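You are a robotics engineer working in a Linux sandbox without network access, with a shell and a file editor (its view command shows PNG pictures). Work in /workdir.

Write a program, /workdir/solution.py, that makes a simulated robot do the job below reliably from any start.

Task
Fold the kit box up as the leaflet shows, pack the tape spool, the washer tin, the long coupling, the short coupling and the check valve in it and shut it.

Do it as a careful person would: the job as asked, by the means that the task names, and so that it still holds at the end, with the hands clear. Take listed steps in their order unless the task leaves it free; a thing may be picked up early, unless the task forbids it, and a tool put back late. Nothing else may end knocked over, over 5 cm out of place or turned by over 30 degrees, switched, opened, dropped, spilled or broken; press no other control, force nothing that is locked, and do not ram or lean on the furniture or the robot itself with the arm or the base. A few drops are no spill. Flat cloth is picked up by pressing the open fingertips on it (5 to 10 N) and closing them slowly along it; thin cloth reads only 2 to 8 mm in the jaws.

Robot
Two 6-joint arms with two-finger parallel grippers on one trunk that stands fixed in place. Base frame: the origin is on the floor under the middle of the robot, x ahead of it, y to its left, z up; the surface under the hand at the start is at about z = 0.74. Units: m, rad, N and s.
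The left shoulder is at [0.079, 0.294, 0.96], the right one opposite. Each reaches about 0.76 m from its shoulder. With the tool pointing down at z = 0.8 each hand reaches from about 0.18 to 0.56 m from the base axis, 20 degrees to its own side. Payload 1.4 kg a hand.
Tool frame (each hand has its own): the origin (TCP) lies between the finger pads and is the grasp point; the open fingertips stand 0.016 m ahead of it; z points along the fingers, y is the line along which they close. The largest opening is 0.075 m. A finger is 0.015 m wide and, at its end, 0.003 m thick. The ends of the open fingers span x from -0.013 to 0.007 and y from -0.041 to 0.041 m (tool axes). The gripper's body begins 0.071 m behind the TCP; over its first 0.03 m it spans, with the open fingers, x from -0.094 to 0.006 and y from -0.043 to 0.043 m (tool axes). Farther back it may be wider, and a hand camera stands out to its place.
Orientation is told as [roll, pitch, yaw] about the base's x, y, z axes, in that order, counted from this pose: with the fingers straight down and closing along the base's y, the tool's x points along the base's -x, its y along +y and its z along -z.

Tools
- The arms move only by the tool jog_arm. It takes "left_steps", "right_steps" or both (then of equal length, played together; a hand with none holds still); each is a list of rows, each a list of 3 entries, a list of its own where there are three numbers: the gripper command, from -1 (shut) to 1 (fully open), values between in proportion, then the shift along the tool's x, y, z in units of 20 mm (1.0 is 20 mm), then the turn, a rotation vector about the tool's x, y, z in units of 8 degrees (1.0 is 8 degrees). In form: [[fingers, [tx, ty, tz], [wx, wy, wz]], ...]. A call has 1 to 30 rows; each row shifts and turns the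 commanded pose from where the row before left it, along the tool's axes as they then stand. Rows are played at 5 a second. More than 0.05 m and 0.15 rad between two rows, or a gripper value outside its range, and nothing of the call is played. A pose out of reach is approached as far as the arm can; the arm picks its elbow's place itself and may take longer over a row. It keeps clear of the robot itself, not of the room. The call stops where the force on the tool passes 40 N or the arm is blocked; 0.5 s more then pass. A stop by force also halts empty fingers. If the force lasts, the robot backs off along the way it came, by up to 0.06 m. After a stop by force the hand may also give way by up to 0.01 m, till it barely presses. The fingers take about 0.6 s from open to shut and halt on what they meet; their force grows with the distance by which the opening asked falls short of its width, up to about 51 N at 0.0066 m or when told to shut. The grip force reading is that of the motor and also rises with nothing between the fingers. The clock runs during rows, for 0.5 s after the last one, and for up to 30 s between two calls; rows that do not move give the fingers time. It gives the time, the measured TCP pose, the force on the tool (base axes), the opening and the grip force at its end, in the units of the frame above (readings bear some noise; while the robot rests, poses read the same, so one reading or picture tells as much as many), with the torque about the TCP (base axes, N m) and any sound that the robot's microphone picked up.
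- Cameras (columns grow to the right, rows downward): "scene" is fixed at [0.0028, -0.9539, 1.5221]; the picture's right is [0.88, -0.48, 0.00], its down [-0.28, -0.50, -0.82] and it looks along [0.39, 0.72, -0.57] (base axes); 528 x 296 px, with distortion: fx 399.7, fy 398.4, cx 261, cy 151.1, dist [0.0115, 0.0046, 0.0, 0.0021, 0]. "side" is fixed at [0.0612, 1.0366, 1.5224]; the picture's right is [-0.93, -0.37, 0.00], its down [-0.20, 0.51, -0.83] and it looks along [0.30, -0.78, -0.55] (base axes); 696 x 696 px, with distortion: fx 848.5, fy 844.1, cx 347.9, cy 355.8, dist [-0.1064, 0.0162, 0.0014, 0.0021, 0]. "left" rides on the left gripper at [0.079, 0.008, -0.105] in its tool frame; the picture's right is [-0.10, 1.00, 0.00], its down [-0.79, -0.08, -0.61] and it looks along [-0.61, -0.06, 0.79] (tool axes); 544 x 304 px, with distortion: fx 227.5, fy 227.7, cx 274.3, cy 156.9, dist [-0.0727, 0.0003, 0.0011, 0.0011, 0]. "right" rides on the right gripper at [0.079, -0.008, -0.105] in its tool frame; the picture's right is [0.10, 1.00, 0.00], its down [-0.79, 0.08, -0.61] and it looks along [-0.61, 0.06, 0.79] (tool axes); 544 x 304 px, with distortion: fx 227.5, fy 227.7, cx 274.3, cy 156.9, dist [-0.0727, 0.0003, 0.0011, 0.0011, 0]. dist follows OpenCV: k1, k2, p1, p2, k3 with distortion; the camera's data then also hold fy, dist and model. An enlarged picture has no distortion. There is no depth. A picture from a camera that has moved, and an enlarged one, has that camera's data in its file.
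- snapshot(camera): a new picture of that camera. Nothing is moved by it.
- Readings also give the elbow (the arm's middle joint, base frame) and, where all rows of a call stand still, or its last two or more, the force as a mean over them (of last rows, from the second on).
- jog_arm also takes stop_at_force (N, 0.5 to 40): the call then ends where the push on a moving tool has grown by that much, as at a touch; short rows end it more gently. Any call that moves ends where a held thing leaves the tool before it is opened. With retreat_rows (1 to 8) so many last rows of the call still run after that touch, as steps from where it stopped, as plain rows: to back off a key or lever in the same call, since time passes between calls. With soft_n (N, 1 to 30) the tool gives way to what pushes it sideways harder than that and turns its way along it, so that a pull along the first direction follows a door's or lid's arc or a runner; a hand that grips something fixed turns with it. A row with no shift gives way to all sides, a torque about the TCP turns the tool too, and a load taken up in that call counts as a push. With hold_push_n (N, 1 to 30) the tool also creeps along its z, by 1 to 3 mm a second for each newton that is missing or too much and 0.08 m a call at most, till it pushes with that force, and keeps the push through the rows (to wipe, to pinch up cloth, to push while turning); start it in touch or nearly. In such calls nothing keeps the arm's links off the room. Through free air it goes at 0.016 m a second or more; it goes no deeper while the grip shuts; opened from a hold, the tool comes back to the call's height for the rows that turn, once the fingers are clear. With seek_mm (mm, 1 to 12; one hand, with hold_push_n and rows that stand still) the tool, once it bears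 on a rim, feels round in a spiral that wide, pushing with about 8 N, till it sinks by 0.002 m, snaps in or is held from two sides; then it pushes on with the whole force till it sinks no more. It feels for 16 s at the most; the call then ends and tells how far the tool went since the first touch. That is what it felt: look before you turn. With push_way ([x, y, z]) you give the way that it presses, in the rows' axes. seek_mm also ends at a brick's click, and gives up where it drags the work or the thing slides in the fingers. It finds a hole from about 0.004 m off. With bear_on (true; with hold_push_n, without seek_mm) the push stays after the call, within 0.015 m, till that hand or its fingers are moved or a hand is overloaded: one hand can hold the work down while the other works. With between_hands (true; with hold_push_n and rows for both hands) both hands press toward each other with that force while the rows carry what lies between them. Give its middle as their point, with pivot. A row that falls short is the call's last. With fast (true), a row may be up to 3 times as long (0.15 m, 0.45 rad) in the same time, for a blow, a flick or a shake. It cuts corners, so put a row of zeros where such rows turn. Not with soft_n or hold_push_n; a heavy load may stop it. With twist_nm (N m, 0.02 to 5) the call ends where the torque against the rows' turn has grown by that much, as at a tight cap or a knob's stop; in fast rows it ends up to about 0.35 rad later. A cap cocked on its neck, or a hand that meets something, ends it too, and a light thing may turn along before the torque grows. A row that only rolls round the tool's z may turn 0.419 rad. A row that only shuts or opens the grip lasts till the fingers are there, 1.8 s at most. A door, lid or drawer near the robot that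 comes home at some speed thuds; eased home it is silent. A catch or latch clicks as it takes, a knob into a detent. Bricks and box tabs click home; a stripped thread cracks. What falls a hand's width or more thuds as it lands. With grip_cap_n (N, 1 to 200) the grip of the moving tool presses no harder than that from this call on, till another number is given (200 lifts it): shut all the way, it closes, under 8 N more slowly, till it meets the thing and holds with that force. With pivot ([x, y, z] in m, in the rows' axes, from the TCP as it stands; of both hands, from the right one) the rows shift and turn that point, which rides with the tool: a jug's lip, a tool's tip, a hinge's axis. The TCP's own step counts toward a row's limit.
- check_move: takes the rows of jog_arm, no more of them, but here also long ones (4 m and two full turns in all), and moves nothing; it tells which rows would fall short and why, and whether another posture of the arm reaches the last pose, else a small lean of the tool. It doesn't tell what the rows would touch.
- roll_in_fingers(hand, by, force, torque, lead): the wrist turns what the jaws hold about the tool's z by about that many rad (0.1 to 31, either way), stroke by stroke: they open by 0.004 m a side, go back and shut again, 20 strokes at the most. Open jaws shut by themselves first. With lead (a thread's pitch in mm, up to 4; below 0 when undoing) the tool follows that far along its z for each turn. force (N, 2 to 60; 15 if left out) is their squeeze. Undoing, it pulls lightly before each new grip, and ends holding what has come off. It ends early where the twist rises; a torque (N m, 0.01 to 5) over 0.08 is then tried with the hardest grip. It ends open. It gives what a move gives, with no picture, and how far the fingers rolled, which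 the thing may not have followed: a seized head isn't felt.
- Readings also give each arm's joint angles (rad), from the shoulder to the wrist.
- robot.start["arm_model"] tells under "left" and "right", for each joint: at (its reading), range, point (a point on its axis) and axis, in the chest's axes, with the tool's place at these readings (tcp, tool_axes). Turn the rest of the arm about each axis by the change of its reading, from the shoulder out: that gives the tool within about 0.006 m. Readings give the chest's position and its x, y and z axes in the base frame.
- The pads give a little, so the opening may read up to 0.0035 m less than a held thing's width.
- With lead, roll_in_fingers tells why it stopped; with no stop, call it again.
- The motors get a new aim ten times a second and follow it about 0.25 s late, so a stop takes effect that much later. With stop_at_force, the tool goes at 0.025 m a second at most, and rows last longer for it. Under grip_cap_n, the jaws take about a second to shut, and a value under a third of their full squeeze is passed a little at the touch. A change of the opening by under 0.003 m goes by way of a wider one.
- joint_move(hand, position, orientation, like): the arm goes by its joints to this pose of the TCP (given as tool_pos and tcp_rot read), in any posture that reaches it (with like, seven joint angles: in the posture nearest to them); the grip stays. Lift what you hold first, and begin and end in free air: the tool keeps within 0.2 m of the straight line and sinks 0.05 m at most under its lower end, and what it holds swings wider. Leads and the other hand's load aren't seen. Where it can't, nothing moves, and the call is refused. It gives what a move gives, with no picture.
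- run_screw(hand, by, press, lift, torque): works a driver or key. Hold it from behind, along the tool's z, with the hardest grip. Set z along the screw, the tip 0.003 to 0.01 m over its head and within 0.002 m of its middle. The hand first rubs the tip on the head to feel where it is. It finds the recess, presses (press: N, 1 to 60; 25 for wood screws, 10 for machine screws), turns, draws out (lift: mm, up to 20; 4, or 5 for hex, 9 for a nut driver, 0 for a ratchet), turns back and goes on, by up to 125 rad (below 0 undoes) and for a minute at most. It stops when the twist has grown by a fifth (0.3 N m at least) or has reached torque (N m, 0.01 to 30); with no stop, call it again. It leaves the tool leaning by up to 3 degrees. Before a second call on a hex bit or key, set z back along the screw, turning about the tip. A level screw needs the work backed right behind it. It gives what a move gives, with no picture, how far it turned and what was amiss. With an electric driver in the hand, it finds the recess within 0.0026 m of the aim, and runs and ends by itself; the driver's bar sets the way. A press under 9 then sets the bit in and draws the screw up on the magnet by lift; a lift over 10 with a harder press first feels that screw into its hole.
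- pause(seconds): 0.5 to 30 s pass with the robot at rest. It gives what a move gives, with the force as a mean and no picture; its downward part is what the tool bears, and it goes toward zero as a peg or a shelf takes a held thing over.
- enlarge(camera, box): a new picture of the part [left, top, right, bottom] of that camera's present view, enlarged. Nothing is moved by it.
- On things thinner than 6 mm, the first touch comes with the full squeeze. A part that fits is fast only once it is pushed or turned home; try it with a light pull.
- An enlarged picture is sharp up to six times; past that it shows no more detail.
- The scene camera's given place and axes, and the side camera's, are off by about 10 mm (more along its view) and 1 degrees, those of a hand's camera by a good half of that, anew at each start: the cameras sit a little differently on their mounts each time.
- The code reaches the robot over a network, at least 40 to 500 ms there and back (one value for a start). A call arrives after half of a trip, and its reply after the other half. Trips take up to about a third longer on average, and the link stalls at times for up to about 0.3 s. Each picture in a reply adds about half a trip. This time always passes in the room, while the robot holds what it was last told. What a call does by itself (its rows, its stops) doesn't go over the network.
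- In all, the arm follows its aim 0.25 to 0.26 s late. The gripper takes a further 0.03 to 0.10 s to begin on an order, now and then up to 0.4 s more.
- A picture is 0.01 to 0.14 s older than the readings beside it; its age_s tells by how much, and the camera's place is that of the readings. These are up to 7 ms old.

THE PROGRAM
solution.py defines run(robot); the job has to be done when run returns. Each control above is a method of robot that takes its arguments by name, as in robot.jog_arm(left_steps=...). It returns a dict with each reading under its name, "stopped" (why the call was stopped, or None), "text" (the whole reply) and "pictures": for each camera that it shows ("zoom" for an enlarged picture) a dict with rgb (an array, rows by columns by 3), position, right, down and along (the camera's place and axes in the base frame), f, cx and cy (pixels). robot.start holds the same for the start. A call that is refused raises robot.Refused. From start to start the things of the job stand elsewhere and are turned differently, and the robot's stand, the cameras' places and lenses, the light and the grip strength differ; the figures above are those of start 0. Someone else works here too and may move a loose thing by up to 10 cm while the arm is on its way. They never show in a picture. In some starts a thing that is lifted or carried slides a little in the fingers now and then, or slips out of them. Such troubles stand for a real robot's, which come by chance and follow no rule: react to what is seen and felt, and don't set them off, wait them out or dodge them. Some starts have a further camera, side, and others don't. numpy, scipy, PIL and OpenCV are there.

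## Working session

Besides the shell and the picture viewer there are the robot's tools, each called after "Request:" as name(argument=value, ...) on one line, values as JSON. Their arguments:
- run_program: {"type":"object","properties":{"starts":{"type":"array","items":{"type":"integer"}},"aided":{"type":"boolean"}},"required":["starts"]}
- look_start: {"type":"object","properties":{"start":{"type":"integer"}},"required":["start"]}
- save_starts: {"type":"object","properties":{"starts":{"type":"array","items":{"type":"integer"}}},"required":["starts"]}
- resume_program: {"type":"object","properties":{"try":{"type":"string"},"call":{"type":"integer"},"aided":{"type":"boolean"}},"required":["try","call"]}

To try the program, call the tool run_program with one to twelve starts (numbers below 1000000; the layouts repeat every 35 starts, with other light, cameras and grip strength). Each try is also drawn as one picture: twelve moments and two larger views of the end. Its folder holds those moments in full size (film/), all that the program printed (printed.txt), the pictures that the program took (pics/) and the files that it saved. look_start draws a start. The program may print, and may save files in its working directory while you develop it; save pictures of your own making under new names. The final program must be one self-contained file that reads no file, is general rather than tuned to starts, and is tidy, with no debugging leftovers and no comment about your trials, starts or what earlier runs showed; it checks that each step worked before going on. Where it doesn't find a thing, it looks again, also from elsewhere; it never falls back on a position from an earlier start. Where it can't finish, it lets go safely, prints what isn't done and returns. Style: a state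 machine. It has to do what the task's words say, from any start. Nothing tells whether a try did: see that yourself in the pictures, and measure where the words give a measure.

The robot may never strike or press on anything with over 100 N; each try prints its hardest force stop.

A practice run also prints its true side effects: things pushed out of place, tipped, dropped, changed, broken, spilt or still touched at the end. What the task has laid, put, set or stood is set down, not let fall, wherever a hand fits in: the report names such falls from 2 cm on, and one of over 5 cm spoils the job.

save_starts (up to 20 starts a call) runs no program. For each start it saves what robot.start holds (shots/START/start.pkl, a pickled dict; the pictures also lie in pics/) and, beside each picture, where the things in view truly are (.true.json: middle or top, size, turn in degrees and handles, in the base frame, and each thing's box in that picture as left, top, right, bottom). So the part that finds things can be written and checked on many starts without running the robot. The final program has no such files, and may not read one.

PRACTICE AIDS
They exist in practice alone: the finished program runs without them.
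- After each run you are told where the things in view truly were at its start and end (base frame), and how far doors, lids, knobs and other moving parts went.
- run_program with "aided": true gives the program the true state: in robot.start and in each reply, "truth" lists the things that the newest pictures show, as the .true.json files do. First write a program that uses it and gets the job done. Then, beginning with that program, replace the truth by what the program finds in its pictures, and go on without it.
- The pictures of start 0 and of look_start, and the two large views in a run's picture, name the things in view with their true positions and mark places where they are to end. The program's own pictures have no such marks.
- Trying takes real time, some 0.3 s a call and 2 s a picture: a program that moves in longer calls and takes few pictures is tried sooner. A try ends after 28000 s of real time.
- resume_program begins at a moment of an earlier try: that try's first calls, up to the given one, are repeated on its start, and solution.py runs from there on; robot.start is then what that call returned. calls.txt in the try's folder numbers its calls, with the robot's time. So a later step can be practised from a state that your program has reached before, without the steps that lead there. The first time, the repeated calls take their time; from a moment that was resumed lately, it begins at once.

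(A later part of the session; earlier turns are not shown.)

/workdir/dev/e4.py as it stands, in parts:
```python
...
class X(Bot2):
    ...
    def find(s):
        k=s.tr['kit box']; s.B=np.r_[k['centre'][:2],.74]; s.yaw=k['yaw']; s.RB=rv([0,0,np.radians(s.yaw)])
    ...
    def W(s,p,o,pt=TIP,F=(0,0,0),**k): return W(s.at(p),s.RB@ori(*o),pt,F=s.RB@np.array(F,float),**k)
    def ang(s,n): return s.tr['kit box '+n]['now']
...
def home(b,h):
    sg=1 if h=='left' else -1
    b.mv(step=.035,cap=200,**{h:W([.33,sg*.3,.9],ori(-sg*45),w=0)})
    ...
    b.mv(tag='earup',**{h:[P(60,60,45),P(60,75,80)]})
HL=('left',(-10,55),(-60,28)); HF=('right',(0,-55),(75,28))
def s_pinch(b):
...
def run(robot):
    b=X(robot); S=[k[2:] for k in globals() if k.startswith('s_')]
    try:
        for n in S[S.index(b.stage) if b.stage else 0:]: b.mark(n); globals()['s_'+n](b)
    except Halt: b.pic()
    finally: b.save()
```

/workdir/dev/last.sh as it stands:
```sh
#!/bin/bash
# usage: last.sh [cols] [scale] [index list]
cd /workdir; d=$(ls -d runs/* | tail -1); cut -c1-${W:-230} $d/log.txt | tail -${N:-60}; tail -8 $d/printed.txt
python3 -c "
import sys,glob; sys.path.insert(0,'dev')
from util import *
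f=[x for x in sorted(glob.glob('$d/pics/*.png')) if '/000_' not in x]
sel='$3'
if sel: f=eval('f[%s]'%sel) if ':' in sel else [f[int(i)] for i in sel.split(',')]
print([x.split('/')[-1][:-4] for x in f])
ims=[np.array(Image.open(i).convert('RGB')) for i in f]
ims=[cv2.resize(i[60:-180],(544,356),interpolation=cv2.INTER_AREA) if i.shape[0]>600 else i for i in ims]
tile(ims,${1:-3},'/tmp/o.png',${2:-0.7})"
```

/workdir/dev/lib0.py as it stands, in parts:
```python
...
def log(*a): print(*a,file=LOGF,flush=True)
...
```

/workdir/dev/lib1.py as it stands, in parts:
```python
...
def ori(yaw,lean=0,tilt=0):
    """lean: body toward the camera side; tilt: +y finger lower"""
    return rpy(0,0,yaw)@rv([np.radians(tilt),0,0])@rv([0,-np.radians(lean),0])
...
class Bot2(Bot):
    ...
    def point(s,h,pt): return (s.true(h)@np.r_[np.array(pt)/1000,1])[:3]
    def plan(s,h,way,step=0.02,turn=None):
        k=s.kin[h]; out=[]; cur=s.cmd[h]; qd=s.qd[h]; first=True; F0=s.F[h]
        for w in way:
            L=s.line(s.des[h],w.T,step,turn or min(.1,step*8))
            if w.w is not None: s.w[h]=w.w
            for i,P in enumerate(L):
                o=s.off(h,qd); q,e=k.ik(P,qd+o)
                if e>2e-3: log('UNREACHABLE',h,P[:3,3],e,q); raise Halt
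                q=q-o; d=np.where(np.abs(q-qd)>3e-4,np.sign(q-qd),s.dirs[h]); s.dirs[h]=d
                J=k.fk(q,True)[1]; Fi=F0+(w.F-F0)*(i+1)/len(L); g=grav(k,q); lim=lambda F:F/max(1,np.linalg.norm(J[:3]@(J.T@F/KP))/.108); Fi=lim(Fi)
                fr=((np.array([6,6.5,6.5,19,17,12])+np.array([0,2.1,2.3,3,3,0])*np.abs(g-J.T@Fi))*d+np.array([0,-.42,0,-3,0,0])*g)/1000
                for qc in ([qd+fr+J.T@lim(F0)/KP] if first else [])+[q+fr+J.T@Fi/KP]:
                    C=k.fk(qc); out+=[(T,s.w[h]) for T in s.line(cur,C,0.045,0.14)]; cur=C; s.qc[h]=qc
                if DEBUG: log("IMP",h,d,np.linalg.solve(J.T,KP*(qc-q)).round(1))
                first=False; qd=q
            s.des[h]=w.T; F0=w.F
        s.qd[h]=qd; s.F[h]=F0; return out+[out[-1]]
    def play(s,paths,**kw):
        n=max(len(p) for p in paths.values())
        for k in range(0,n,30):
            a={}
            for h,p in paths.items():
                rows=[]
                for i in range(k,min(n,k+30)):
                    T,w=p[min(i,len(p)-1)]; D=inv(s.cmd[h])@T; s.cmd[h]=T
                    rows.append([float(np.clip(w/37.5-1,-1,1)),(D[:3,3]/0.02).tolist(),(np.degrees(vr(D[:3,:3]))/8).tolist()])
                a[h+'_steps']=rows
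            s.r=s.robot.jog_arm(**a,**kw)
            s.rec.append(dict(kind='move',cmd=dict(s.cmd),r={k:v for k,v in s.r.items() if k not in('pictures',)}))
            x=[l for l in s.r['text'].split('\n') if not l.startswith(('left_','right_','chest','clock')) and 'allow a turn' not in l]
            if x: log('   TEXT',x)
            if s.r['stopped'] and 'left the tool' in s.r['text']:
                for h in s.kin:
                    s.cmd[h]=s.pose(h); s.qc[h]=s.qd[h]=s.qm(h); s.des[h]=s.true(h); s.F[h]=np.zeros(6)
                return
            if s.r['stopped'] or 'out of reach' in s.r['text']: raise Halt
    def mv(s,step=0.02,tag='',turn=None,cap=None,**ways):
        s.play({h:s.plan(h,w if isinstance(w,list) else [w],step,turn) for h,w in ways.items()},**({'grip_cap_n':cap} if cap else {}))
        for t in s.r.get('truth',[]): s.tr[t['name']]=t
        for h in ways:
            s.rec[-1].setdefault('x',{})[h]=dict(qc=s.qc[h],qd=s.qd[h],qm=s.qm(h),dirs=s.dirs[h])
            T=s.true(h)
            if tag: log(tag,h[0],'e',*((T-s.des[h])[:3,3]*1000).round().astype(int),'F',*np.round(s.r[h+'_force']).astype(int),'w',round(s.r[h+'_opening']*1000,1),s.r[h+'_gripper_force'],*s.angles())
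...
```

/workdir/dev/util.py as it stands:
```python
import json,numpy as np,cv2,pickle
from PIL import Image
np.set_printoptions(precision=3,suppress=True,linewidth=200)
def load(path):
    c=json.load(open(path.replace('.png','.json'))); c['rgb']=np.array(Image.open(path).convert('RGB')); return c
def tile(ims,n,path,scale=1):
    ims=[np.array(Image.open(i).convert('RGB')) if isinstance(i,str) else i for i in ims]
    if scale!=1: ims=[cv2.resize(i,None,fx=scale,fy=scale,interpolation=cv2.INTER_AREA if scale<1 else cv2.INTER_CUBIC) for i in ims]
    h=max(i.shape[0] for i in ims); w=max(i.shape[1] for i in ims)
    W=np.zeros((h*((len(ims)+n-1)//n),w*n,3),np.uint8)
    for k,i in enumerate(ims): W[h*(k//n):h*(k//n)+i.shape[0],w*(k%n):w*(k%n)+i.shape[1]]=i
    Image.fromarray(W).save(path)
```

Request:
run_program(starts=[13], aided=true)

```text
start 13: the program ran to its end; ended at 264 s after 87 calls; force stops 0; side effects: kit box is still touched; picture: runs/024_start13/film.png
truly, at the start (base frame, m): kit box middle [0.398, -0.116, 0.741], turned 0.0 degrees; tape spool middle [0.275, 0.282, 0.748], turned 92.0 degrees; kit box inside top [0.398, -0.114, 0.743], turned 0.0 degrees; washer tin middle [0.341, 0.249, 0.75], turned -176.0 degrees; long coupling middle [0.299, -0.309, 0.761], turned 121.0 degrees; short coupling middle [0.243, -0.447, 0.754], turned 141.0 degrees; check valve middle [0.304, -0.366, 0.752], turned -172.0 degrees; kit box left front ear middle [0.28, -0.217, 0.741], turned to 0.0 degrees (shut 90.0, open 0.0); kit box inner wall middle [0.397, -0.275, 0.741], turned to 0.0 degrees (shut 90.0, open 0.0); kit box wall top middle [0.397, -0.247, 0.741], turned to 0.0 degrees (shut 90.0, open 0.0); kit box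 front wall middle [0.397, -0.218, 0.741], turned to 0.0 degrees (shut 90.0, open 0.0); kit box left side middle [0.281, -0.115, 0.741], turned to -0.0 degrees (shut 90.0, open 0.0); kit box right front ear middle [0.515, -0.219, 0.741], turned to -0.0 degrees (shut 90.0, open 0.0); kit box lid flap middle [0.4, 0.176, 0.741], turned to 0.0 degrees (shut 90.0, open 0.0); kit box right side middle [0.515, -0.116, 0.742], turned to -0.0 degrees (shut 90.0, open 0.0); kit box left back ear middle [0.282, -0.013, 0.741], turned to 0.0 degrees (shut 90.0, open 0.0)
truly, at the end (base frame, m): kit box middle [0.401, -0.109, 0.741], turned 5.0 degrees; tape spool middle [0.275, 0.282, 0.748], turned 92.0 degrees; kit box inside top [0.4, -0.108, 0.743], turned 5.0 degrees; washer tin middle [0.341, 0.249, 0.75], turned -176.0 degrees; long coupling middle [0.297, -0.311, 0.761], turned 124.0 degrees; short coupling middle [0.243, -0.447, 0.754], turned 141.0 degrees; check valve middle [0.304, -0.366, 0.752], turned -172.0 degrees; kit box back wall middle [0.392, -0.007, 0.741], turned to 0.1 degrees (shut 90.0, open 0.0); kit box inner wall middle [0.415, -0.268, 0.742], turned to 0.4 degrees (shut 90.0, open 0.0); kit box left back ear middle [0.276, -0.018, 0.75], turned to 0.3 degrees (shut 90.0, open 0.0); kit box wall top middle [0.412, -0.24, 0.742], turned to -0.1 degrees (shut 90.0, open 0.0); kit box left side middle [0.285, -0.119, 0.75], turned to 18.9 degrees (shut 90.0, open 0.0); kit box right back ear middle [0.501, 0.002, 0.759], turned to -1.4 degrees (shut 90.0, open 0.0); kit box right side middle [0.51, -0.1, 0.76], turned to 45.3 degrees (shut 90.0, open 0.0); kit box front wall middle [0.41, -0.211, 0.742], turned to 0.1 degrees (shut 90.0, open 0.0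); kit box lid middle [0.383, 0.089, 0.742], turned to -0.1 degrees (shut 90.0, open 0.0)
truly, parts that move: kit box left front ear turns from 90 (shut) to 0 (open) degrees: 0 at the start, 0 to 0.3 on the way, 0.2 at the end; kit box inner wall turns from 90 (shut) to 0 (open) degrees: 0 at the start, 0 to 1.3 on the way, 0.4 at the end; kit box wall top turns from 90 (shut) to 0 (open) degrees: 0 at the start, -0.5 to 0 on the way, -0.1 at the end; kit box front wall turns from 90 (shut) to 0 (open) degrees: 0 at the start, -0.1 to 0.5 on the way, 0.1 at the end; kit box left side turns from 90 (shut) to 0 (open) degrees: -0 at the start, -0 to 35.6 on the way, 18.9 at the end; kit box right front ear turns from 90 (shut) to 0 (open) degrees: -0 at the start, -2.7 to -0 on the way, -1.2 at the end; kit box lid flap turns from 90 (shut) to 0 (open) degrees: 0 at the start, 0 to 0 on the way, 0 at the end; kit box right side turns from 90 (shut) to 0 (open) degrees: -0 at the start, -0 to 109.1 on the way, 45.3 at the end
```

```bash
cd /workdir; W=170 bash dev/last.sh 3 0.7
```

```text
== pinch
roll r e -3 0 -1 F 6 2 17 w 48.3 8.8 rs=3.0 [0.398, -0.115, 0.742, 0.0, 0]
   TEXT ['stopped in row 11 (right hand): the held thing left the tool; the commanded pose is now the measured one']
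tilt r e 0 0 0 F -2 -2 1 w 37.8 0.2 rs=7.8 [0.397, -0.116, 0.741, 0.0, 0]
off r e 1 2 -1 F -6 -3 0 w 63.4 0.0  [0.397, -0.115, 0.742, 0.0, 0]
roll r e -5 2 2 F -3 -1 16 w 48.0 8.3 ls=4.5 [0.395, -0.115, 0.741, 0.0, 0]
tilt r e 9 -1 -7 F -4 -2 15 w 33.9 0.2 ls=0.1 [0.394, -0.114, 0.741, 0.0, 0]
off r e -2 -1 2 F 4 3 -1 w 63.4 0.0  
roll r e -4 0 2 F -2 -2 17 w 46.4 0.3  [0.393, -0.113, 0.741, 0.0, 0]
tilt r e 7 -1 -7 F -6 -3 16 w 32.3 0.0  [0.39, -0.113, 0.741, 0.0, 0]
off r e -2 1 1 F 4 3 -1 w 61.8 0.2  
roll r e -4 0 2 F -2 -1 19 w 49.0 6.8 ls=4.3 [0.389, -0.112, 0.741, 0.0, 0]
tilt r e 8 -1 -6 F -5 -1 16 w 34.2 0.1 ls=0.1 [0.389, -0.111, 0.741, 0.0, 0]
off r e -1 0 1 F 4 2 -1 w 63.4 0.0  
roll r e -6 0 2 F -2 -1 17 w 47.7 10.1 ls=4.8 [0.387, -0.111, 0.741, 0.0, 0]
tilt r e 5 -2 -3 F -6 -3 18 w 47.4 8.2 ls=35.6 
off r e -5 -3 1 F 4 3 -1 w 63.0 0.1 ls=11.7 
== sides
hold l e -2 5 1 F -2 2 21 w 0.0 42.4  
p45 r e 7 1 -8 F 13 1 -3 w 0.0 43.7 rs=34.1 [0.386, -0.112, 0.741, -1.0, 0]
p140 r e 12 2 5 F 6 0 2 w 0.0 44.0 rs=109.1 
up r e 0 0 -5 F -6 -1 0 w 0.0 44.0 rs=57.9 
p45 r e -10 -2 -4 F -4 2 -6 w 0.0 44.4 ls=34.3 [0.388, -0.113, 0.741, 0.0, 0]
p140 r e -52 -13 -7 F -13 -2 4 w 0.0 44.3 ls=26.0 [0.4, -0.113, 0.741, 5.0, 0]
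up r e -9 -2 -3 F 3 0 -3 w 0.0 44.4 ls=19.0 [0.401, -0.113, 0.741, 5.0, 0]
== ears
ear90 r e -3 0 -1 F -6 -2 2 w 0.0 44.2  
ear135 r e -5 -1 -2 F 6 0 -3 w 0.0 44.1  
earup r e 0 -1 -2 F 0 2 -3 w 0.0 43.9  
ear90 r e -6 -1 -8 F 6 0 -3 w 0.0 44.0 rfe=-1.3 rs=45.0 
ear135 r e -2 1 -3 F -3 -2 2 w 0.0 44.3  
earup r e 0 1 -3 F 0 1 -2 w 0.0 44.7  
hold r e -9 0 0 F 0 -1 20 w 0.0 43.8  
ear90 l e 0 -1 0 F -4 6 0 w 0.0 42.0  
ear135 l e 0 0 1 F -3 6 1 w 0.0 41.8  
earup l e 1 -1 -1 F 4 -4 -2 w 0.0 41.3  
ear90 l e 0 -1 1 F -7 5 1 w 0.0 41.6 rbe=-1.5 
ear135 l e 1 -1 1 F -8 7 2 w 0.0 41.7  
earup l e 5 -1 2 F 6 -5 -2 w 0.0 41.6  
== fpinch
roll r e -3 -1 -2 F 4 -1 21 w 40.6 3.3  [0.4, -0.112, 0.741, 5.0, 0]
tilt r e 0 9 -2 F -3 -4 19 w 25.9 0.1  [0.401, -0.113, 0.742, 5.0, 0]
off r e 0 -4 -3 F 0 1 -4 w 55.0 0.0  
roll r e -5 -1 -2 F -2 -1 19 w 40.6 2.6  [0.4, -0.111, 0.741, 5.0, 0]
tilt r e 1 8 -2 F -2 -2 18 w 27.2 0.1  [0.401, -0.112, 0.742, 5.0, 0]
off r e -1 -3 -5 F 0 1 -3 w 55.0 0.0  
roll r e -4 -2 -2 F 1 0 20 w 40.6 3.2  [0.4, -0.11, 0.742, 5.0, 0]
tilt r e 1 8 -2 F -2 -5 18 w 26.6 0.1  [0.401, -0.11, 0.742, 5.0, 0]
off r e 1 -3 -7 F 0 1 -4 w 55.7 0.1  
roll r e -4 -1 -3 F 1 -1 21 w 49.9 6.7 iw=1.3 [0.4, -0.109, 0.742, 5.0, 0]
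tilt r e 1 7 -2 F -2 -4 19 w 38.1 0.1 iw=0.4 [0.401, -0.109, 0.742, 5.0, 0]
off r e 0 -3 -1 F -1 0 -3 w 64.3 0.1  
hold l e -3 3 1 F -2 2 19 w 0.0 41.7  [0.401, -0.109, 0.741, 5.0, 0]
== front
['055_zoom', '067_zoom', '084_zoom', '116_zoom']
```

```bash
cd /workdir
sed -n '/^def run/,$p' runs/012_start13/solution.py; cut -c1-150 runs/012_start13/log.txt | head -40; MUJOCO_GL=osmesa python3 -c "
import mujoco; print(mujoco.__version__)
m=mujoco.MjModel.from_xml_string('<mujoco/>'); r=mujoco.Renderer(m)" 2>&1 | tail -1;  MUJOCO_GL=egl python3 -c "
import mujoco; print(mujoco.__version__)
m=mujoco.MjModel.from_xml_string('<mujoco/>'); r=mujoco.Renderer(m); print('ok')" 2>&1 | tail -2
```

```text
def run(robot):
    b=Bot2(robot); B=np.array([0.3983,-0.1157,0.74]); bx=lambda x,y,z:B+np.array([x,y,z])/1000
    pic=lambda:b.zoom('side',bx(0,0,30),0.2)
    hz=lambda:b.enlarge('right',[190,70,390,182])
    ang=lambda n='left side':b.tr['kit box '+n]['now']
    try:
        RL=ori(-80,30); tipL=(5,0,16); b.grip['left']=-1; W=30; b.grip['right']=W/37.5-1
        RF=ori(90,8,10); tip=(5,W/2,16); Y=-35
        b.mv(right=at(bx(-130,Y,90),RF,tip))
        b.mv(left=at(bx(50,25,50),RL,tipL),right=at(bx(-147,Y,50),RF,tip))
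        b.mv(left=at(bx(50,25,15),RL,tipL),step=.01)
        b.mv(left=[at(bx(50,25,2),RL,tipL),(at(bx(50,25,0),RL,tipL),(0,0,-18))],step=.004)
        def arc(a,r): a=np.radians(a); return at(bx(-91.5-r*np.cos(a),Y,r*np.sin(a)),RF,tip)
        def frc(a,c,t): a=np.radians(a); return (c*np.cos(a)+t*np.sin(a),0,t*np.cos(a)-c*np.sin(a))
        for c,st in ((6,.003),(9,.003),(12,.005)):
            b.mv(right=[at(bx(-147,Y,40),RF,tip),at(bx(-147,Y,12),RF,tip)],step=.01)
            b.mv(right=(at(bx(-147,Y,0),RF,tip),(0,0,-3)),step=.004,tag='down')
            b.mv(right=(at(bx(-142,Y,0),RF,tip),(c,0,-3)),step=.002,tag='in'); hz()
            for A in ((1,3,6,10,15),(20,25,30),(35,40,45)):
                b.mv(right=[(arc(a,50),frc(a,c,min(2,a/5))) for a in A],step=st,tag=f'lift{A[-1]}')
                if ang()<5: break
                hz()
            if ang()>20: break
        else: return
        b.mv(right=[arc(45,64),arc(4,66)],step=.006,tag='free'); hz()
        b.mv(right=arc(4,40),step=.006)
        for top in (60,90,110,130,150):
            b.mv(right=[arc(a,42) for a in range(10,top+1,10)],step=.007,tag=f'fold{top}')
            if top in(150,): pic()
            b.mv(right=[arc(a,42) for a in range(top,9,-10)],step=.012,tag=f'back{top}')
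        for t in (2,10,20): b.r=robot.pause(seconds=t); log(b.angles())
    except Halt: pass
    finally: b.save()
1  r err [-1.5  0.6 -0.2] F [0.7, -0.5, 2.3] ({}, [[0.398, -0.116, 0.741, 0.0, 0]])
2  l err [ 0.1  2.2 -0.2] F [-8.0, 5.8, 1.0] ({}, [[0.398, -0.116, 0.741, 0.0, 0]])
2  r err [-1.   0.2 -1.2] F [1.2, -1.6, 2.8] ({}, [[0.398, -0.116, 0.741, 0.0, 0]])
3  l err [-2.3  2.5 -0.1] F [1.2, 0.0, 2.6] ({}, [[0.398, -0.116, 0.741, 0.0, 0]])
4  l err [-2.4  7.6 -3.8] F [-0.5, -0.7, 21.9] ({}, [[0.398, -0.116, 0.741, 0.0, 0]])
5  r err [-2.3 -1.  -0.6] F [0.3, 0.4, 2.5] ({}, [[0.398, -0.116, 0.741, 0.0, 0]])
6 down r err [-6.4 -4.2 -0.6] F [-2.1, -1.2, 8.6] ({}, [[0.398, -0.116, 0.741, 0.0, 0]])
7 in r err [ 0.5 -3.3  0. ] F [-6.1, -0.6, 3.7] ({}, [[0.398, -0.116, 0.741, 0.0, 0]])
9 lift15 r err [28.9 15.1 11.9] F [-0.1, 0.9, -2.2] ({}, [[0.398, -0.116, 0.741, 0.0, 0]])
10  r err [ 3.2 -3.8 -0.5] F [0.1, 0.3, 3.1] ({}, [[0.398, -0.116, 0.741, 0.0, 0]])
11 down r err [-2.2 -6.7 -0.3] F [-0.8, -1.2, 8.9] ({}, [[0.398, -0.116, 0.741, 0.0, 0]])
12 in r err [ 1.9 -8.2  0.4] F [-11.5, -4.0, 7.3] ({}, [[0.398, -0.116, 0.741, 0.0, 0]])
14 lift15 r err [ 2.6 -9.5 -4.5] F [-6.4, -1.1, -6.8] ({'left side': 7.8}, [[0.4, -0.116, 0.741, 0.0, 0]])
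16 lift30 r err [41.5 17.7 13.4] F [-0.5, 1.2, -5.0] ({}, [[0.4, -0.116, 0.741, 0.0, 0]])
17  r err [ 3.6 -5.4  0.7] F [0.7, -0.8, 3.3] ({}, [[0.4, -0.116, 0.741, 0.0, 0]])
18 down r err [-2.7 -7.7 -0.6] F [-0.4, -1.0, 10.2] ({}, [[0.4, -0.116, 0.741, 0.0, 0]])
19 in r err [ 5.8 -7.   1.7] F [-10.8, -3.9, 3.6] ({}, [[0.401, -0.117, 0.741, 1.0, 0]])
21 lift15 r err [62.4 26.2 26. ] F [0.3, 1.4, -3.8] ({}, [[0.407, -0.121, 0.741, 4.0, 0]])
AttributeError: 'NoneType' object has no attribute 'glGetError'
                         ^^^^^^^^^^^^^^^^^^^^^^^^^^^^^^
AttributeError: 'NoneType' object has no attribute 'eglQueryString'
```

```bash
cd /workdir; python3 - <<'E'
s=open('dev/e4.py').read()
a=s.index("HL=('left'"); z=s.index("def run(robot)")
s=s[:a]+'''def trial(b,h,E,n,yaw,name,cap,Fi,e,g=4,lean=0,P=18,T=15,w=73,N=9):
    n=np.r_[n,0.]; sg=np.sign(ori(yaw)[:,1]@n); ta=lambda w:(-1.5,-sg*w/2,16); tb=lambda w:(-1.5,sg*w/2,16); O=lambda t:(yaw,lean,sg*(t+e)); t0=-5.5
    A=lambda z:np.r_[E,z]-g*n; out=[]; loc=lambda p:(b.point(h,p)-b.B)@b.RB*1000
    def st():
        ww=b.r[h+'_opening']*1000; a=loc(ta(ww)); c=loc(tb(ww))
        out.append(f"t{np.degrees(np.arcsin((a-c)[2]/ww)):.1f} a{b.ang(name)} g{(np.r_[E,0]-a)@n:.0f} w{ww:.1f} S{b.r[h+'_gripper_force']:.0f} P{b.r[h+'_force'][2]:.0f}")
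    b.find()
    b.mv(cap=200,**{h:[b.W(A(20),O(t0),ta(w),w=w),b.W(A(8),O(t0),ta(w))]})
    b.mv(step=.004,**{h:[b.W(A(0),O(t0),ta(w)),b.W(A(-.5),O(t0),ta(w),F=(0,0,-P/2)),b.W(A(-1),O(t0),ta(w),F=(0,0,-P))]}); st()
    b.mv(cap=cap,**{h:[b.W(A(-1),O(t0+6*u),ta(w-min(15,30*u)),F=n*Fi*u-[0,0,P],fp=(0,sg*(-33+min(u,.75)*80),16),w=w-30*u) for u in np.arange(1,N+1)/N]}); st()
    w1=b.r[h+'_opening']*1000; PB=loc(tb(w1))
    b.mv(turn=.08,**{h:[b.W(PB,O(t-e),tb(w1),F=n*Fi-[0,0,P],w=w1-14) for t in np.linspace(4,T,4)]}); st()
    b.mv(**{h:[b.W(PB,O(T-e),tb(w1),F=(0,0,-10),w=w1+5),b.W(PB,O(T-e),tb(w1+5),F=(0,0,-4)),b.W(PB+[0,0,10],O(T-e),tb(w1+5),w=w1+15),b.W(PB+[0,0,20],O(0),tb(w1))]})
    r=b.ang(name); b.find(); g=-8; e=0
    b.mv(cap=200,step=.008,**{h:[b.W(A(20),O(0),ta(60),w=60),b.W(A(3),O(0),ta(60)),b.W(A(2),O(-1),ta(60),F=(0,0,-12)),b.W(A(3),O(0),ta(60)),b.W(A(20),O(0),ta(60))]})
    return ' | '.join(out),r,b.ang(name)
def s_t(b):
    for E,n,name,lean in (((-142.2,0),(1,0),'left side',0),((142.2,-20),(-1,0),'right side',8)):
        for a in [(7,5,0),(8.5,5,0),(7,5,1.5),(8.5,5,1.5),(8.5,5,-1.5),(5,7,0),(10,6,0)]: log(a,*trial(b,'right',E,n,90,name,*a,lean=lean))
'''+s[z:]
open('dev/e5.py','w').write(s)
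E
sed -i 's/@F\/KP))\/.108)/@F\/KP))\/.118)/' dev/lib1.py; python3 dev/mk.py e5.py
```

```text
dry rows 742 == t
```

Request:
run_program(starts=[13], aided=true)

```text
start 13: the program ran to its end; ended at 236 s after 84 calls; force stops 0; side effects: none; picture: runs/025_start13/film.png
truly, at the start (base frame, m): kit box middle [0.398, -0.116, 0.741], turned 0.0 degrees; tape spool middle [0.275, 0.282, 0.748], turned 92.0 degrees; kit box inside top [0.398, -0.114, 0.743], turned 0.0 degrees; washer tin middle [0.341, 0.249, 0.75], turned -176.0 degrees; long coupling middle [0.299, -0.309, 0.761], turned 121.0 degrees; short coupling middle [0.243, -0.447, 0.754], turned 141.0 degrees; check valve middle [0.304, -0.366, 0.752], turned -172.0 degrees; kit box left front ear middle [0.28, -0.217, 0.741], turned to 0.0 degrees (shut 90.0, open 0.0); kit box inner wall middle [0.397, -0.275, 0.741], turned to 0.0 degrees (shut 90.0, open 0.0); kit box wall top middle [0.397, -0.247, 0.741], turned to 0.0 degrees (shut 90.0, open 0.0); kit box front wall middle [0.397, -0.218, 0.741], turned to 0.0 degrees (shut 90.0, open 0.0); kit box left side middle [0.281, -0.115, 0.741], turned to -0.0 degrees (shut 90.0, open 0.0); kit box right front ear middle [0.515, -0.219, 0.741], turned to -0.0 degrees (shut 90.0, open 0.0); kit box lid flap middle [0.4, 0.176, 0.741], turned to 0.0 degrees (shut 90.0, open 0.0); kit box right side middle [0.515, -0.116, 0.742], turned to -0.0 degrees (shut 90.0, open 0.0); kit box left back ear middle [0.282, -0.013, 0.741], turned to 0.0 degrees (shut 90.0, open 0.0)
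truly, at the end (base frame, m): kit box middle [0.297, -0.123, 0.742], turned -2.0 degrees; tape spool middle [0.275, 0.282, 0.748], turned 92.0 degrees; kit box inside top [0.297, -0.121, 0.743], turned -2.0 degrees; washer tin middle [0.341, 0.249, 0.75], turned -176.0 degrees; long coupling middle [0.293, -0.322, 0.761], turned 143.0 degrees; short coupling middle [0.243, -0.447, 0.754], turned 141.0 degrees; check valve middle [0.304, -0.366, 0.752], turned -172.0 degrees; kit box right side middle [0.414, -0.126, 0.742], turned to 2.0 degrees (shut 90.0, open 0.0); kit box right front ear middle [0.412, -0.229, 0.743], turned to 0.5 degrees (shut 90.0, open 0.0); kit box right back ear middle [0.417, -0.025, 0.743], turned to 0.5 degrees (shut 90.0, open 0.0); kit box front wall middle [0.295, -0.225, 0.742], turned to 0.1 degrees (shut 90.0, open 0.0); kit box wall top middle [0.294, -0.254, 0.742], turned to 0.0 degrees (shut 90.0, open 0.0); kit box back wall middle [0.3, -0.021, 0.742], turned to -0.0 degrees (shut 90.0, open 0.0); kit box inner wall middle [0.293, -0.283, 0.742], turned to 0.0 degrees (shut 90.0, open 0.0); kit box left side middle [0.18, -0.12, 0.744], turned to 5.2 degrees (shut 90.0, open 0.0); kit box right lid wing middle [0.409, 0.076, 0.742], turned to 0.3 degrees (shut 90.0, open 0.0)
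truly, parts that move: kit box left front ear turns from 90 (shut) to 0 (open) degrees: 0 at the start, 0 to 0 on the way, 0 at the end; kit box inner wall turns from 90 (shut) to 0 (open) degrees: 0 at the start, 0 to 0 on the way, 0 at the end; kit box wall top turns from 90 (shut) to 0 (open) degrees: 0 at the start, 0 to 0 on the way, 0 at the end; kit box front wall turns from 90 (shut) to 0 (open) degrees: 0 at the start, 0 to 0.3 on the way, 0.1 at the end; kit box left side turns from 90 (shut) to 0 (open) degrees: -0 at the start, -0 to 21.3 on the way, 5.2 at the end; kit box right front ear turns from 90 (shut) to 0 (open) degrees: -0 at the start, -0 to 0.6 on the way, 0.5 at the end; kit box lid flap turns from 90 (shut) to 0 (open) degrees: 0 at the start, 0 to 0 on the way, 0 at the end; kit box right side turns from 90 (shut) to 0 (open) degrees: -0 at the start, -0 to 17.3 on the way, 2 at the end
```

```bash
cd /workdir; d=$(ls -d runs/* | tail -1); cut -c1-190 $d/log.txt
```

```text
== t
(7, 5, 0) t-4.9 a-0.0 g8 w74.9 S0 P18 | t0.2 a3.2 g2 w54.4 S4 P18 | t13.8 a0.2 g-13 w41.0 S0 P17 0.2 0.0
(8.5, 5, 0) t-5.1 a0.0 g7 w73.3 S0 P18 | t0.7 a3.7 g2 w54.1 S9 P18 | t14.4 a2.8 g-11 w41.6 S0 P17 2.8 2.3
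(7, 5, 1.5) t-3.7 a2.3 g6 w73.3 S0 P18 | t1.4 a6.4 g0 w56.3 S10 P18 | t14.1 a21.3 g-4 w55.7 S5 P18 4.3 3.9
(8.5, 5, 1.5) t-3.6 a3.9 g5 w73.0 S0 P18 | t1.1 a8.1 g1 w60.5 S9 P19 | t14.2 a5.9 g-14 w45.4 S0 P15 5.9 4.6
(8.5, 5, -1.5) t-6.4 a4.6 g5 w72.3 S0 P18 | t-0.4 a6.9 g2 w51.5 S7 P17 | t13.7 a5.7 g-14 w38.1 S0 P16 5.4 4.7
(5, 7, 0) t-4.9 a4.7 g7 w73.0 S0 P17 | t0.4 a8.2 g0 w53.4 S7 P18 | t11.5 a6.4 g-27 w38.1 S0 P16 6.4 4.6
(10, 6, 0) t-5.0 a4.6 g5 w72.6 S0 P18 | t0.3 a7.9 g1 w56.3 S9 P18 | t13.9 a6.3 g-14 w44.2 S0 P17 6.3 4.8
(7, 5, 0) t-6.2 a0.1 g1 w73.3 S0 P18 | t-1.5 a2.0 g-8 w50.9 S8 P16 | t11.2 a1.1 g-32 w38.1 S0 P17 1.1 -0.0
(8.5, 5, 0) t-6.2 a-0.0 g2 w72.3 S0 P18 | t-1.4 a2.3 g-8 w49.3 S6 P17 | t10.6 a0.1 g-36 w36.2 S0 P18 0.0 -0.0
(7, 5, 1.5) t-4.4 a-0.0 g2 w72.6 S0 P18 | t-0.2 a3.7 g-7 w53.8 S9 P18 | t13.0 a17.3 g-17 w50.6 S9 P17 2.1 2.0
(8.5, 5, 1.5) t-4.5 a2.0 g2 w73.0 S0 P17 | t-0.6 a4.9 g-8 w54.1 S9 P16 | t11.7 a4.3 g-33 w38.7 S0 P16 4.3 2.0
(8.5, 5, -1.5) t-7.4 a2.0 g2 w72.3 S0 P18 | t-2.5 a1.1 g-9 w44.8 S14 P15 | t12.0 a0.1 g-32 w29.4 S0 P17 1.9 2.0
(5, 7, 0) t-6.2 a2.0 g3 w73.0 S0 P16 | t-1.9 a3.6 g-11 w50.2 S7 P17 | t7.1 a1.5 g-56 w36.5 S0 P20 1.9 2.0
(10, 6, 0) t-6.0 a2.0 g2 w73.0 S0 P17 | t-1.8 a3.7 g-8 w50.9 S9 P17 | t8.7 a2.1 g-45 w36.2 S0 P20 2.1 2.0
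```

```bash
cd /workdir
python3 - <<'E'
s=open('dev/e5.py').read()
s=s.replace("""    b.mv(turn=.08,**{h:[b.W(PB,O(t-e),tb(w1),F=n*Fi-[0,0,P],w=w1-14) for t in np.linspace(4,T,4)]}); st()
""","""    for t in (2,4,6,8,10,12,12,12):
        b.mv(turn=.08,**{h:[b.W(PB,O(t-e),tb(w1),F=n*Fi-[0,0,P],w=0)]}); st()
        if b.r[h+'_opening']<.04: break
""").replace("T=15","T=12").replace(" g{(np.r_[E,0]-a)@n:.0f}","").replace(" P{b.r[h+'_force'][2]:.0f}","")
a=s.index("def s_t"); z=s.index("def run(robot)")
s=s[:a]+'''def s_t(b):
    for E,n,name,lean in (((-142.2,0),(1,0),'left side',0),((142.2,-20),(-1,0),'right side',8)):
        for a in [(4,0,.5),(7,0,.5),(10,0,.5),(14,0,.5)]: log(a,*trial(b,'right',E,n,90,name,*a,lean=lean))
'''+s[z:]
open('dev/e5.py','w').write(s)
E
python3 dev/mk.py e5.py 2>&1 | tail -1
```

```text
dry rows 406 == t
```

Request:
run_program(starts=[13], aided=true)

```text
start 13: the program ran to its end; ended at 203 s after 95 calls; force stops 0; side effects: none; picture: runs/026_start13/film.png
truly, at the start (base frame, m): kit box middle [0.398, -0.116, 0.741], turned 0.0 degrees; tape spool middle [0.275, 0.282, 0.748], turned 92.0 degrees; kit box inside top [0.398, -0.114, 0.743], turned 0.0 degrees; washer tin middle [0.341, 0.249, 0.75], turned -176.0 degrees; long coupling middle [0.299, -0.309, 0.761], turned 121.0 degrees; short coupling middle [0.243, -0.447, 0.754], turned 141.0 degrees; check valve middle [0.304, -0.366, 0.752], turned -172.0 degrees; kit box left front ear middle [0.28, -0.217, 0.741], turned to 0.0 degrees (shut 90.0, open 0.0); kit box inner wall middle [0.397, -0.275, 0.741], turned to 0.0 degrees (shut 90.0, open 0.0); kit box wall top middle [0.397, -0.247, 0.741], turned to 0.0 degrees (shut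 90.0, open 0.0); kit box front wall middle [0.397, -0.218, 0.741], turned to 0.0 degrees (shut 90.0, open 0.0); kit box left side middle [0.281, -0.115, 0.741], turned to -0.0 degrees (shut 90.0, open 0.0); kit box right front ear middle [0.515, -0.219, 0.741], turned to -0.0 degrees (shut 90.0, open 0.0); kit box lid flap middle [0.4, 0.176, 0.741], turned to 0.0 degrees (shut 90.0, open 0.0); kit box right side middle [0.515, -0.116, 0.742], turned to -0.0 degrees (shut 90.0, open 0.0); kit box left back ear middle [0.282, -0.013, 0.741], turned to 0.0 degrees (shut 90.0, open 0.0)
truly, at the end (base frame, m): kit box middle [0.364, -0.113, 0.742], turned -1.0 degrees; tape spool middle [0.275, 0.282, 0.748], turned 92.0 degrees; kit box inside top [0.364, -0.111, 0.743], turned -1.0 degrees; washer tin middle [0.341, 0.249, 0.75], turned -176.0 degrees; long coupling middle [0.295, -0.314, 0.761], turned 130.0 degrees; short coupling middle [0.243, -0.447, 0.754], turned 141.0 degrees; check valve middle [0.304, -0.366, 0.752], turned -172.0 degrees; kit box right side middle [0.481, -0.115, 0.742], turned to 0.9 degrees (shut 90.0, open 0.0); kit box right front ear middle [0.479, -0.217, 0.742], turned to 0.7 degrees (shut 90.0, open 0.0); kit box right back ear middle [0.483, -0.013, 0.742], turned to 0.5 degrees (shut 90.0, open 0.0); kit box front wall middle [0.362, -0.215, 0.742], turned to 0.0 degrees (shut 90.0, open 0.0); kit box wall top middle [0.361, -0.244, 0.742], turned to 0.1 degrees (shut 90.0, open 0.0); kit box back wall middle [0.366, -0.01, 0.742], turned to -0.0 degrees (shut 90.0, open 0.0); kit box inner wall middle [0.36, -0.272, 0.742], turned to 0.1 degrees (shut 90.0, open 0.0); kit box right lid wing middle [0.474, 0.088, 0.742], turned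 to 0.1 degrees (shut 90.0, open 0.0); kit box left side middle [0.247, -0.11, 0.742], turned to 0.0 degrees (shut 90.0, open 0.0)
truly, parts that move: kit box left front ear turns from 90 (shut) to 0 (open) degrees: 0 at the start, 0 to 0 on the way, 0 at the end; kit box inner wall turns from 90 (shut) to 0 (open) degrees: 0 at the start, 0 to 0.1 on the way, 0.1 at the end; kit box wall top turns from 90 (shut) to 0 (open) degrees: 0 at the start, 0 to 0.2 on the way, 0.1 at the end; kit box front wall turns from 90 (shut) to 0 (open) degrees: 0 at the start, 0 to 0.3 on the way, 0 at the end; kit box left side turns from 90 (shut) to 0 (open) degrees: -0 at the start, -0 to 14.8 on the way, 0 at the end; kit box right front ear turns from 90 (shut) to 0 (open) degrees: -0 at the start, -0 to 0.7 on the way, 0.7 at the end; kit box lid flap turns from 90 (shut) to 0 (open) degrees: 0 at the start, 0 to 0 on the way, 0 at the end; kit box right side turns from 90 (shut) to 0 (open) degrees: -0 at the start, -0 to 15.3 on the way, 0.9 at the end
```

```bash
cd /workdir; d=$(ls -d runs/* | tail -1); cut -c1-290 $d/log.txt
```

```text
== t
(4, 0, 0.5) t-4.5 a-0.0 w74.9 S0 | t0.8 a3.2 w56.3 S6 | t1.6 a4.1 w56.3 S6 | t3.4 a6.2 w56.3 S6 | t5.4 a8.4 w56.0 S5 | t7.3 a0.1 w42.9 S0 | t8.2 a0.1 w19.5 S1 0.1 0.0
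(7, 0, 0.5) t-4.7 a0.0 w72.6 S0 | t1.1 a3.6 w56.3 S9 | t2.0 a4.4 w56.3 S9 | t3.9 a6.6 w56.3 S8 | t5.4 a8.4 w56.3 S8 | t7.2 a10.5 w56.0 S7 | t9.2 a12.8 w56.0 S7 | t11.1 a0.1 w39.0 S0 0.1 -0.0
(10, 0, 0.5) t-4.5 a-0.0 w72.3 S0 | t1.0 a3.5 w55.0 S8 | t1.5 a4.1 w55.0 S8 | t3.7 a6.5 w55.0 S7 | t5.7 a8.7 w55.0 S7 | t8.0 a0.1 w41.6 S0 | t9.1 a0.1 w8.3 S1 0.1 0.1
(14, 0, 0.5) t-4.6 a0.1 w73.3 S0 | t0.9 a3.9 w53.4 S9 | t1.6 a4.6 w53.4 S9 | t4.6 a7.8 w48.6 S10 | t6.4 a9.2 w47.7 S12 | t8.1 a11.0 w47.7 S12 | t9.8 a12.7 w47.4 S12 | t11.8 a14.7 w47.4 S12 | t11.9 a14.7 w47.4 S12 | t11.9 a14.8 w47.4 S12 0.1 -0.0
(4, 0, 0.5) t-5.9 a0.0 w73.0 S0 | t-0.1 a2.7 w53.1 S7 | t1.6 a4.5 w53.1 S6 | t3.6 a6.8 w53.1 S6 | t5.3 a8.7 w53.1 S6 | t7.5 a11.1 w52.8 S6 | t9.4 a13.2 w52.8 S5 | t11.3 a0.1 w41.6 S0 | t10.0 a0.1 w16.0 S0 0.1 -0.0
(7, 0, 0.5) t-5.0 a-0.0 w73.3 S0 | t0.0 a2.5 w53.8 S9 | t1.7 a4.4 w53.4 S8 | t3.7 a6.8 w53.4 S8 | t5.8 a9.0 w53.4 S8 | t7.5 a10.8 w53.4 S6 | t9.2 a12.7 w53.1 S6 | t11.1 a14.9 w53.1 S6 | t11.3 a15.0 w53.1 S5 | t11.3 a15.0 w53.1 S5 0.1 -0.0
(10, 0, 0.5) t-5.3 a-0.0 w72.6 S0 | t0.0 a2.5 w53.4 S10 | t1.7 a4.3 w53.4 S10 | t3.6 a6.4 w53.4 S9 | t5.7 a8.7 w53.1 S8 | t7.5 a10.7 w53.1 S8 | t9.2 a12.6 w53.1 S7 | t11.0 a14.7 w52.8 S7 | t11.2 a14.8 w52.8 S7 | t11.2 a14.8 w52.8 S7 0.1 -0.0
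(14, 0, 0.5) t-5.3 a-0.0 w72.6 S0 | t0.3 a3.3 w53.1 S10 | t1.8 a5.0 w53.1 S10 | t4.0 a7.2 w53.1 S9 | t6.5 a9.7 w47.0 S12 | t8.2 a11.4 w47.0 S12 | t10.3 a13.4 w47.0 S11 | t11.9 a15.2 w47.0 S11 | t12.0 a15.3 w47.0 S12 | t12.1 a15.3 w47.0 S11 0.9 0.9
```

```bash
cd /workdir
python3 - <<'E'
s=open('dev/e5.py').read()
s=s.replace("""    for t in (2,4,6,8,10,12,12,12):
        b.mv(turn=.08,**{h:[b.W(PB,O(t-e),tb(w1),F=n*Fi-[0,0,P],w=0)]}); st()
        if b.r[h+'_opening']<.04: break
""","""    for T in (3,10,17,24,31,38):
        b.mv(turn=.04,cap=cap+T%2*.3,**{h:[b.W(PB,O(T-e),tb(w1),F=n*Fi-[0,0,P],w=0)]}); st()
        if b.r[h+'_gripper_force']<3: break
        w2=b.r[h+'_opening']*1000; PB=PB-n*(w1-w2); w1=w2
""").replace("b.mv(cap=200,**{h:[b.W(A(20),O(t0),ta(w),w=w)","b.mv(cap=200,**{h:[b.W(A(60),O(t0),ta(w),w=w)").replace("b.W(PB+[0,0,20],O(0),tb(w1))","b.W(PB+[0,0,60],O(10),tb(w1))")
a=s.index("    r=b.ang(name); b.find()"); z=s.index("def run(robot)")
s=s[:a]+'''    return ' | '.join(out[1:]),b.ang(name)
def s_t(b):
    for h,E,n,yaw,name,lean,w in (('right',(-142.2,0),(1,0),90,'left side',0,73),('right',(142.2,-20),(-1,0),90,'right side',8,73),('right',(0,-182.5),(0,1),0,'inner wall',0,68),
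        ('left',(-130,214),(1,0),-90,'left lid wing',0,65),('left',(130,214),(-1,0),-90,'right lid wing',12,65),('left',(0,313.3),(0,-1),0,'lid flap',0,65)):
        if name=='left lid wing': home(b,'right')
        for cap,P in ((15,19),(17,22),(20,25)):
            o,r=trial(b,h,E,n,yaw,name,cap,0,.5,lean=lean,w=w,P=P); log(name,cap,o,r)
            if r>10: break
'''+s[z:]
open('dev/e5.py','w').write(s)
s=open('dev/lib1.py').read()
s=s.replace("if s.r['stopped'] and 'left the tool' in s.r['text']:","if s.r['stopped']:")
open('dev/lib1.py','w').write(s)
E
python3 dev/mk.py e5.py 2>&1 | tail -1
```

```text
KeyError: 'kit box left lid wing'
```

Request:
run_program(starts=[13], aided=true)

```text
start 13: the program ran to its end; ended at 295 s after 114 calls; force stops 2, the hardest at 40 N; side effects: none; picture: runs/027_start13/film.png
truly, at the start (base frame, m): kit box middle [0.398, -0.116, 0.741], turned 0.0 degrees; tape spool middle [0.275, 0.282, 0.748], turned 92.0 degrees; kit box inside top [0.398, -0.114, 0.743], turned 0.0 degrees; washer tin middle [0.341, 0.249, 0.75], turned -176.0 degrees; long coupling middle [0.299, -0.309, 0.761], turned 121.0 degrees; short coupling middle [0.243, -0.447, 0.754], turned 141.0 degrees; check valve middle [0.304, -0.366, 0.752], turned -172.0 degrees; kit box left front ear middle [0.28, -0.217, 0.741], turned to 0.0 degrees (shut 90.0, open 0.0); kit box inner wall middle [0.397, -0.275, 0.741], turned to 0.0 degrees (shut 90.0, open 0.0); kit box wall top middle [0.397, -0.247, 0.741], turned to 0.0 degrees (shut 90.0, open 0.0); kit box front wall middle [0.397, -0.218, 0.741], turned to 0.0 degrees (shut 90.0, open 0.0); kit box left side middle [0.281, -0.115, 0.741], turned to -0.0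 degrees (shut 90.0, open 0.0); kit box right front ear middle [0.515, -0.219, 0.741], turned to -0.0 degrees (shut 90.0, open 0.0); kit box lid flap middle [0.4, 0.176, 0.741], turned to 0.0 degrees (shut 90.0, open 0.0); kit box right side middle [0.515, -0.116, 0.742], turned to -0.0 degrees (shut 90.0, open 0.0); kit box left back ear middle [0.282, -0.013, 0.741], turned to 0.0 degrees (shut 90.0, open 0.0)
truly, at the end (base frame, m): kit box middle [0.384, -0.11, 0.742], turned 3.0 degrees; tape spool middle [0.275, 0.282, 0.748], turned 92.0 degrees; kit box inside top [0.384, -0.108, 0.743], turned 3.0 degrees; washer tin middle [0.341, 0.249, 0.75], turned -176.0 degrees; long coupling middle [0.296, -0.314, 0.761], turned 116.0 degrees; short coupling middle [0.243, -0.447, 0.754], turned 141.0 degrees; check valve middle [0.304, -0.366, 0.752], turned -172.0 degrees; kit box lid flap middle [0.37, 0.181, 0.747], turned to 15.1 degrees (shut 90.0, open 0.0); kit box lid middle [0.374, 0.089, 0.741], turned to -0.0 degrees (shut 90.0, open 0.0); kit box left lid wing middle [0.269, 0.087, 0.748], turned to 18.3 degrees (shut 90.0, open 0.0); kit box right lid wing middle [0.479, 0.098, 0.749], turned to 21.1 degrees (shut 90.0, open 0.0); kit box inner wall middle [0.392, -0.269, 0.742], turned to 0.7 degrees (shut 90.0, open 0.0); kit box wall top middle [0.39, -0.241, 0.742], turned to -0.6 degrees (shut 90.0, open 0.0); kit box left front ear middle [0.273, -0.218, 0.749], turned to 0.0 degrees (shut 90.0, open 0.0); kit box front wall middle [0.389, -0.212, 0.742], turned to -0.0 degrees (shut 90.0, open 0.0); kit box back wall middle [0.379, -0.008, 0.741], turned to 0.0 degrees (shut 90.0, open 0.0)
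truly, parts that move: kit box left front ear turns from 90 (shut) to 0 (open) degrees: 0 at the start, 0 to 0 on the way, 0 at the end; kit box inner wall turns from 90 (shut) to 0 (open) degrees: 0 at the start, 0 to 0.9 on the way, 0.7 at the end; kit box wall top turns from 90 (shut) to 0 (open) degrees: 0 at the start, -0.7 to 0 on the way, -0.6 at the end; kit box front wall turns from 90 (shut) to 0 (open) degrees: 0 at the start, -0.2 to 0.2 on the way, -0 at the end; kit box left side turns from 90 (shut) to 0 (open) degrees: -0 at the start, -0 to 46.9 on the way, 18 at the end; kit box right front ear turns from 90 (shut) to 0 (open) degrees: -0 at the start, -0 to -0 on the way, 0 at the end; kit box lid flap turns from 90 (shut) to 0 (open) degrees: 0 at the start, 0 to 39.7 on the way, 15.1 at the end; kit box right side turns from 90 (shut) to 0 (open) degrees: -0 at the start, -0 to 47.7 on the way, 18.8 at the end
solution.py:218: RuntimeWarning: invalid value encountered in scalar divide
  out.append(f"t{np.degrees(np.arcsin((a-c)[2]/ww)):.1f} a{b.ang(name)} w{ww:.1f} S{b.r[h+'_gripper_force']:.0f}")
```

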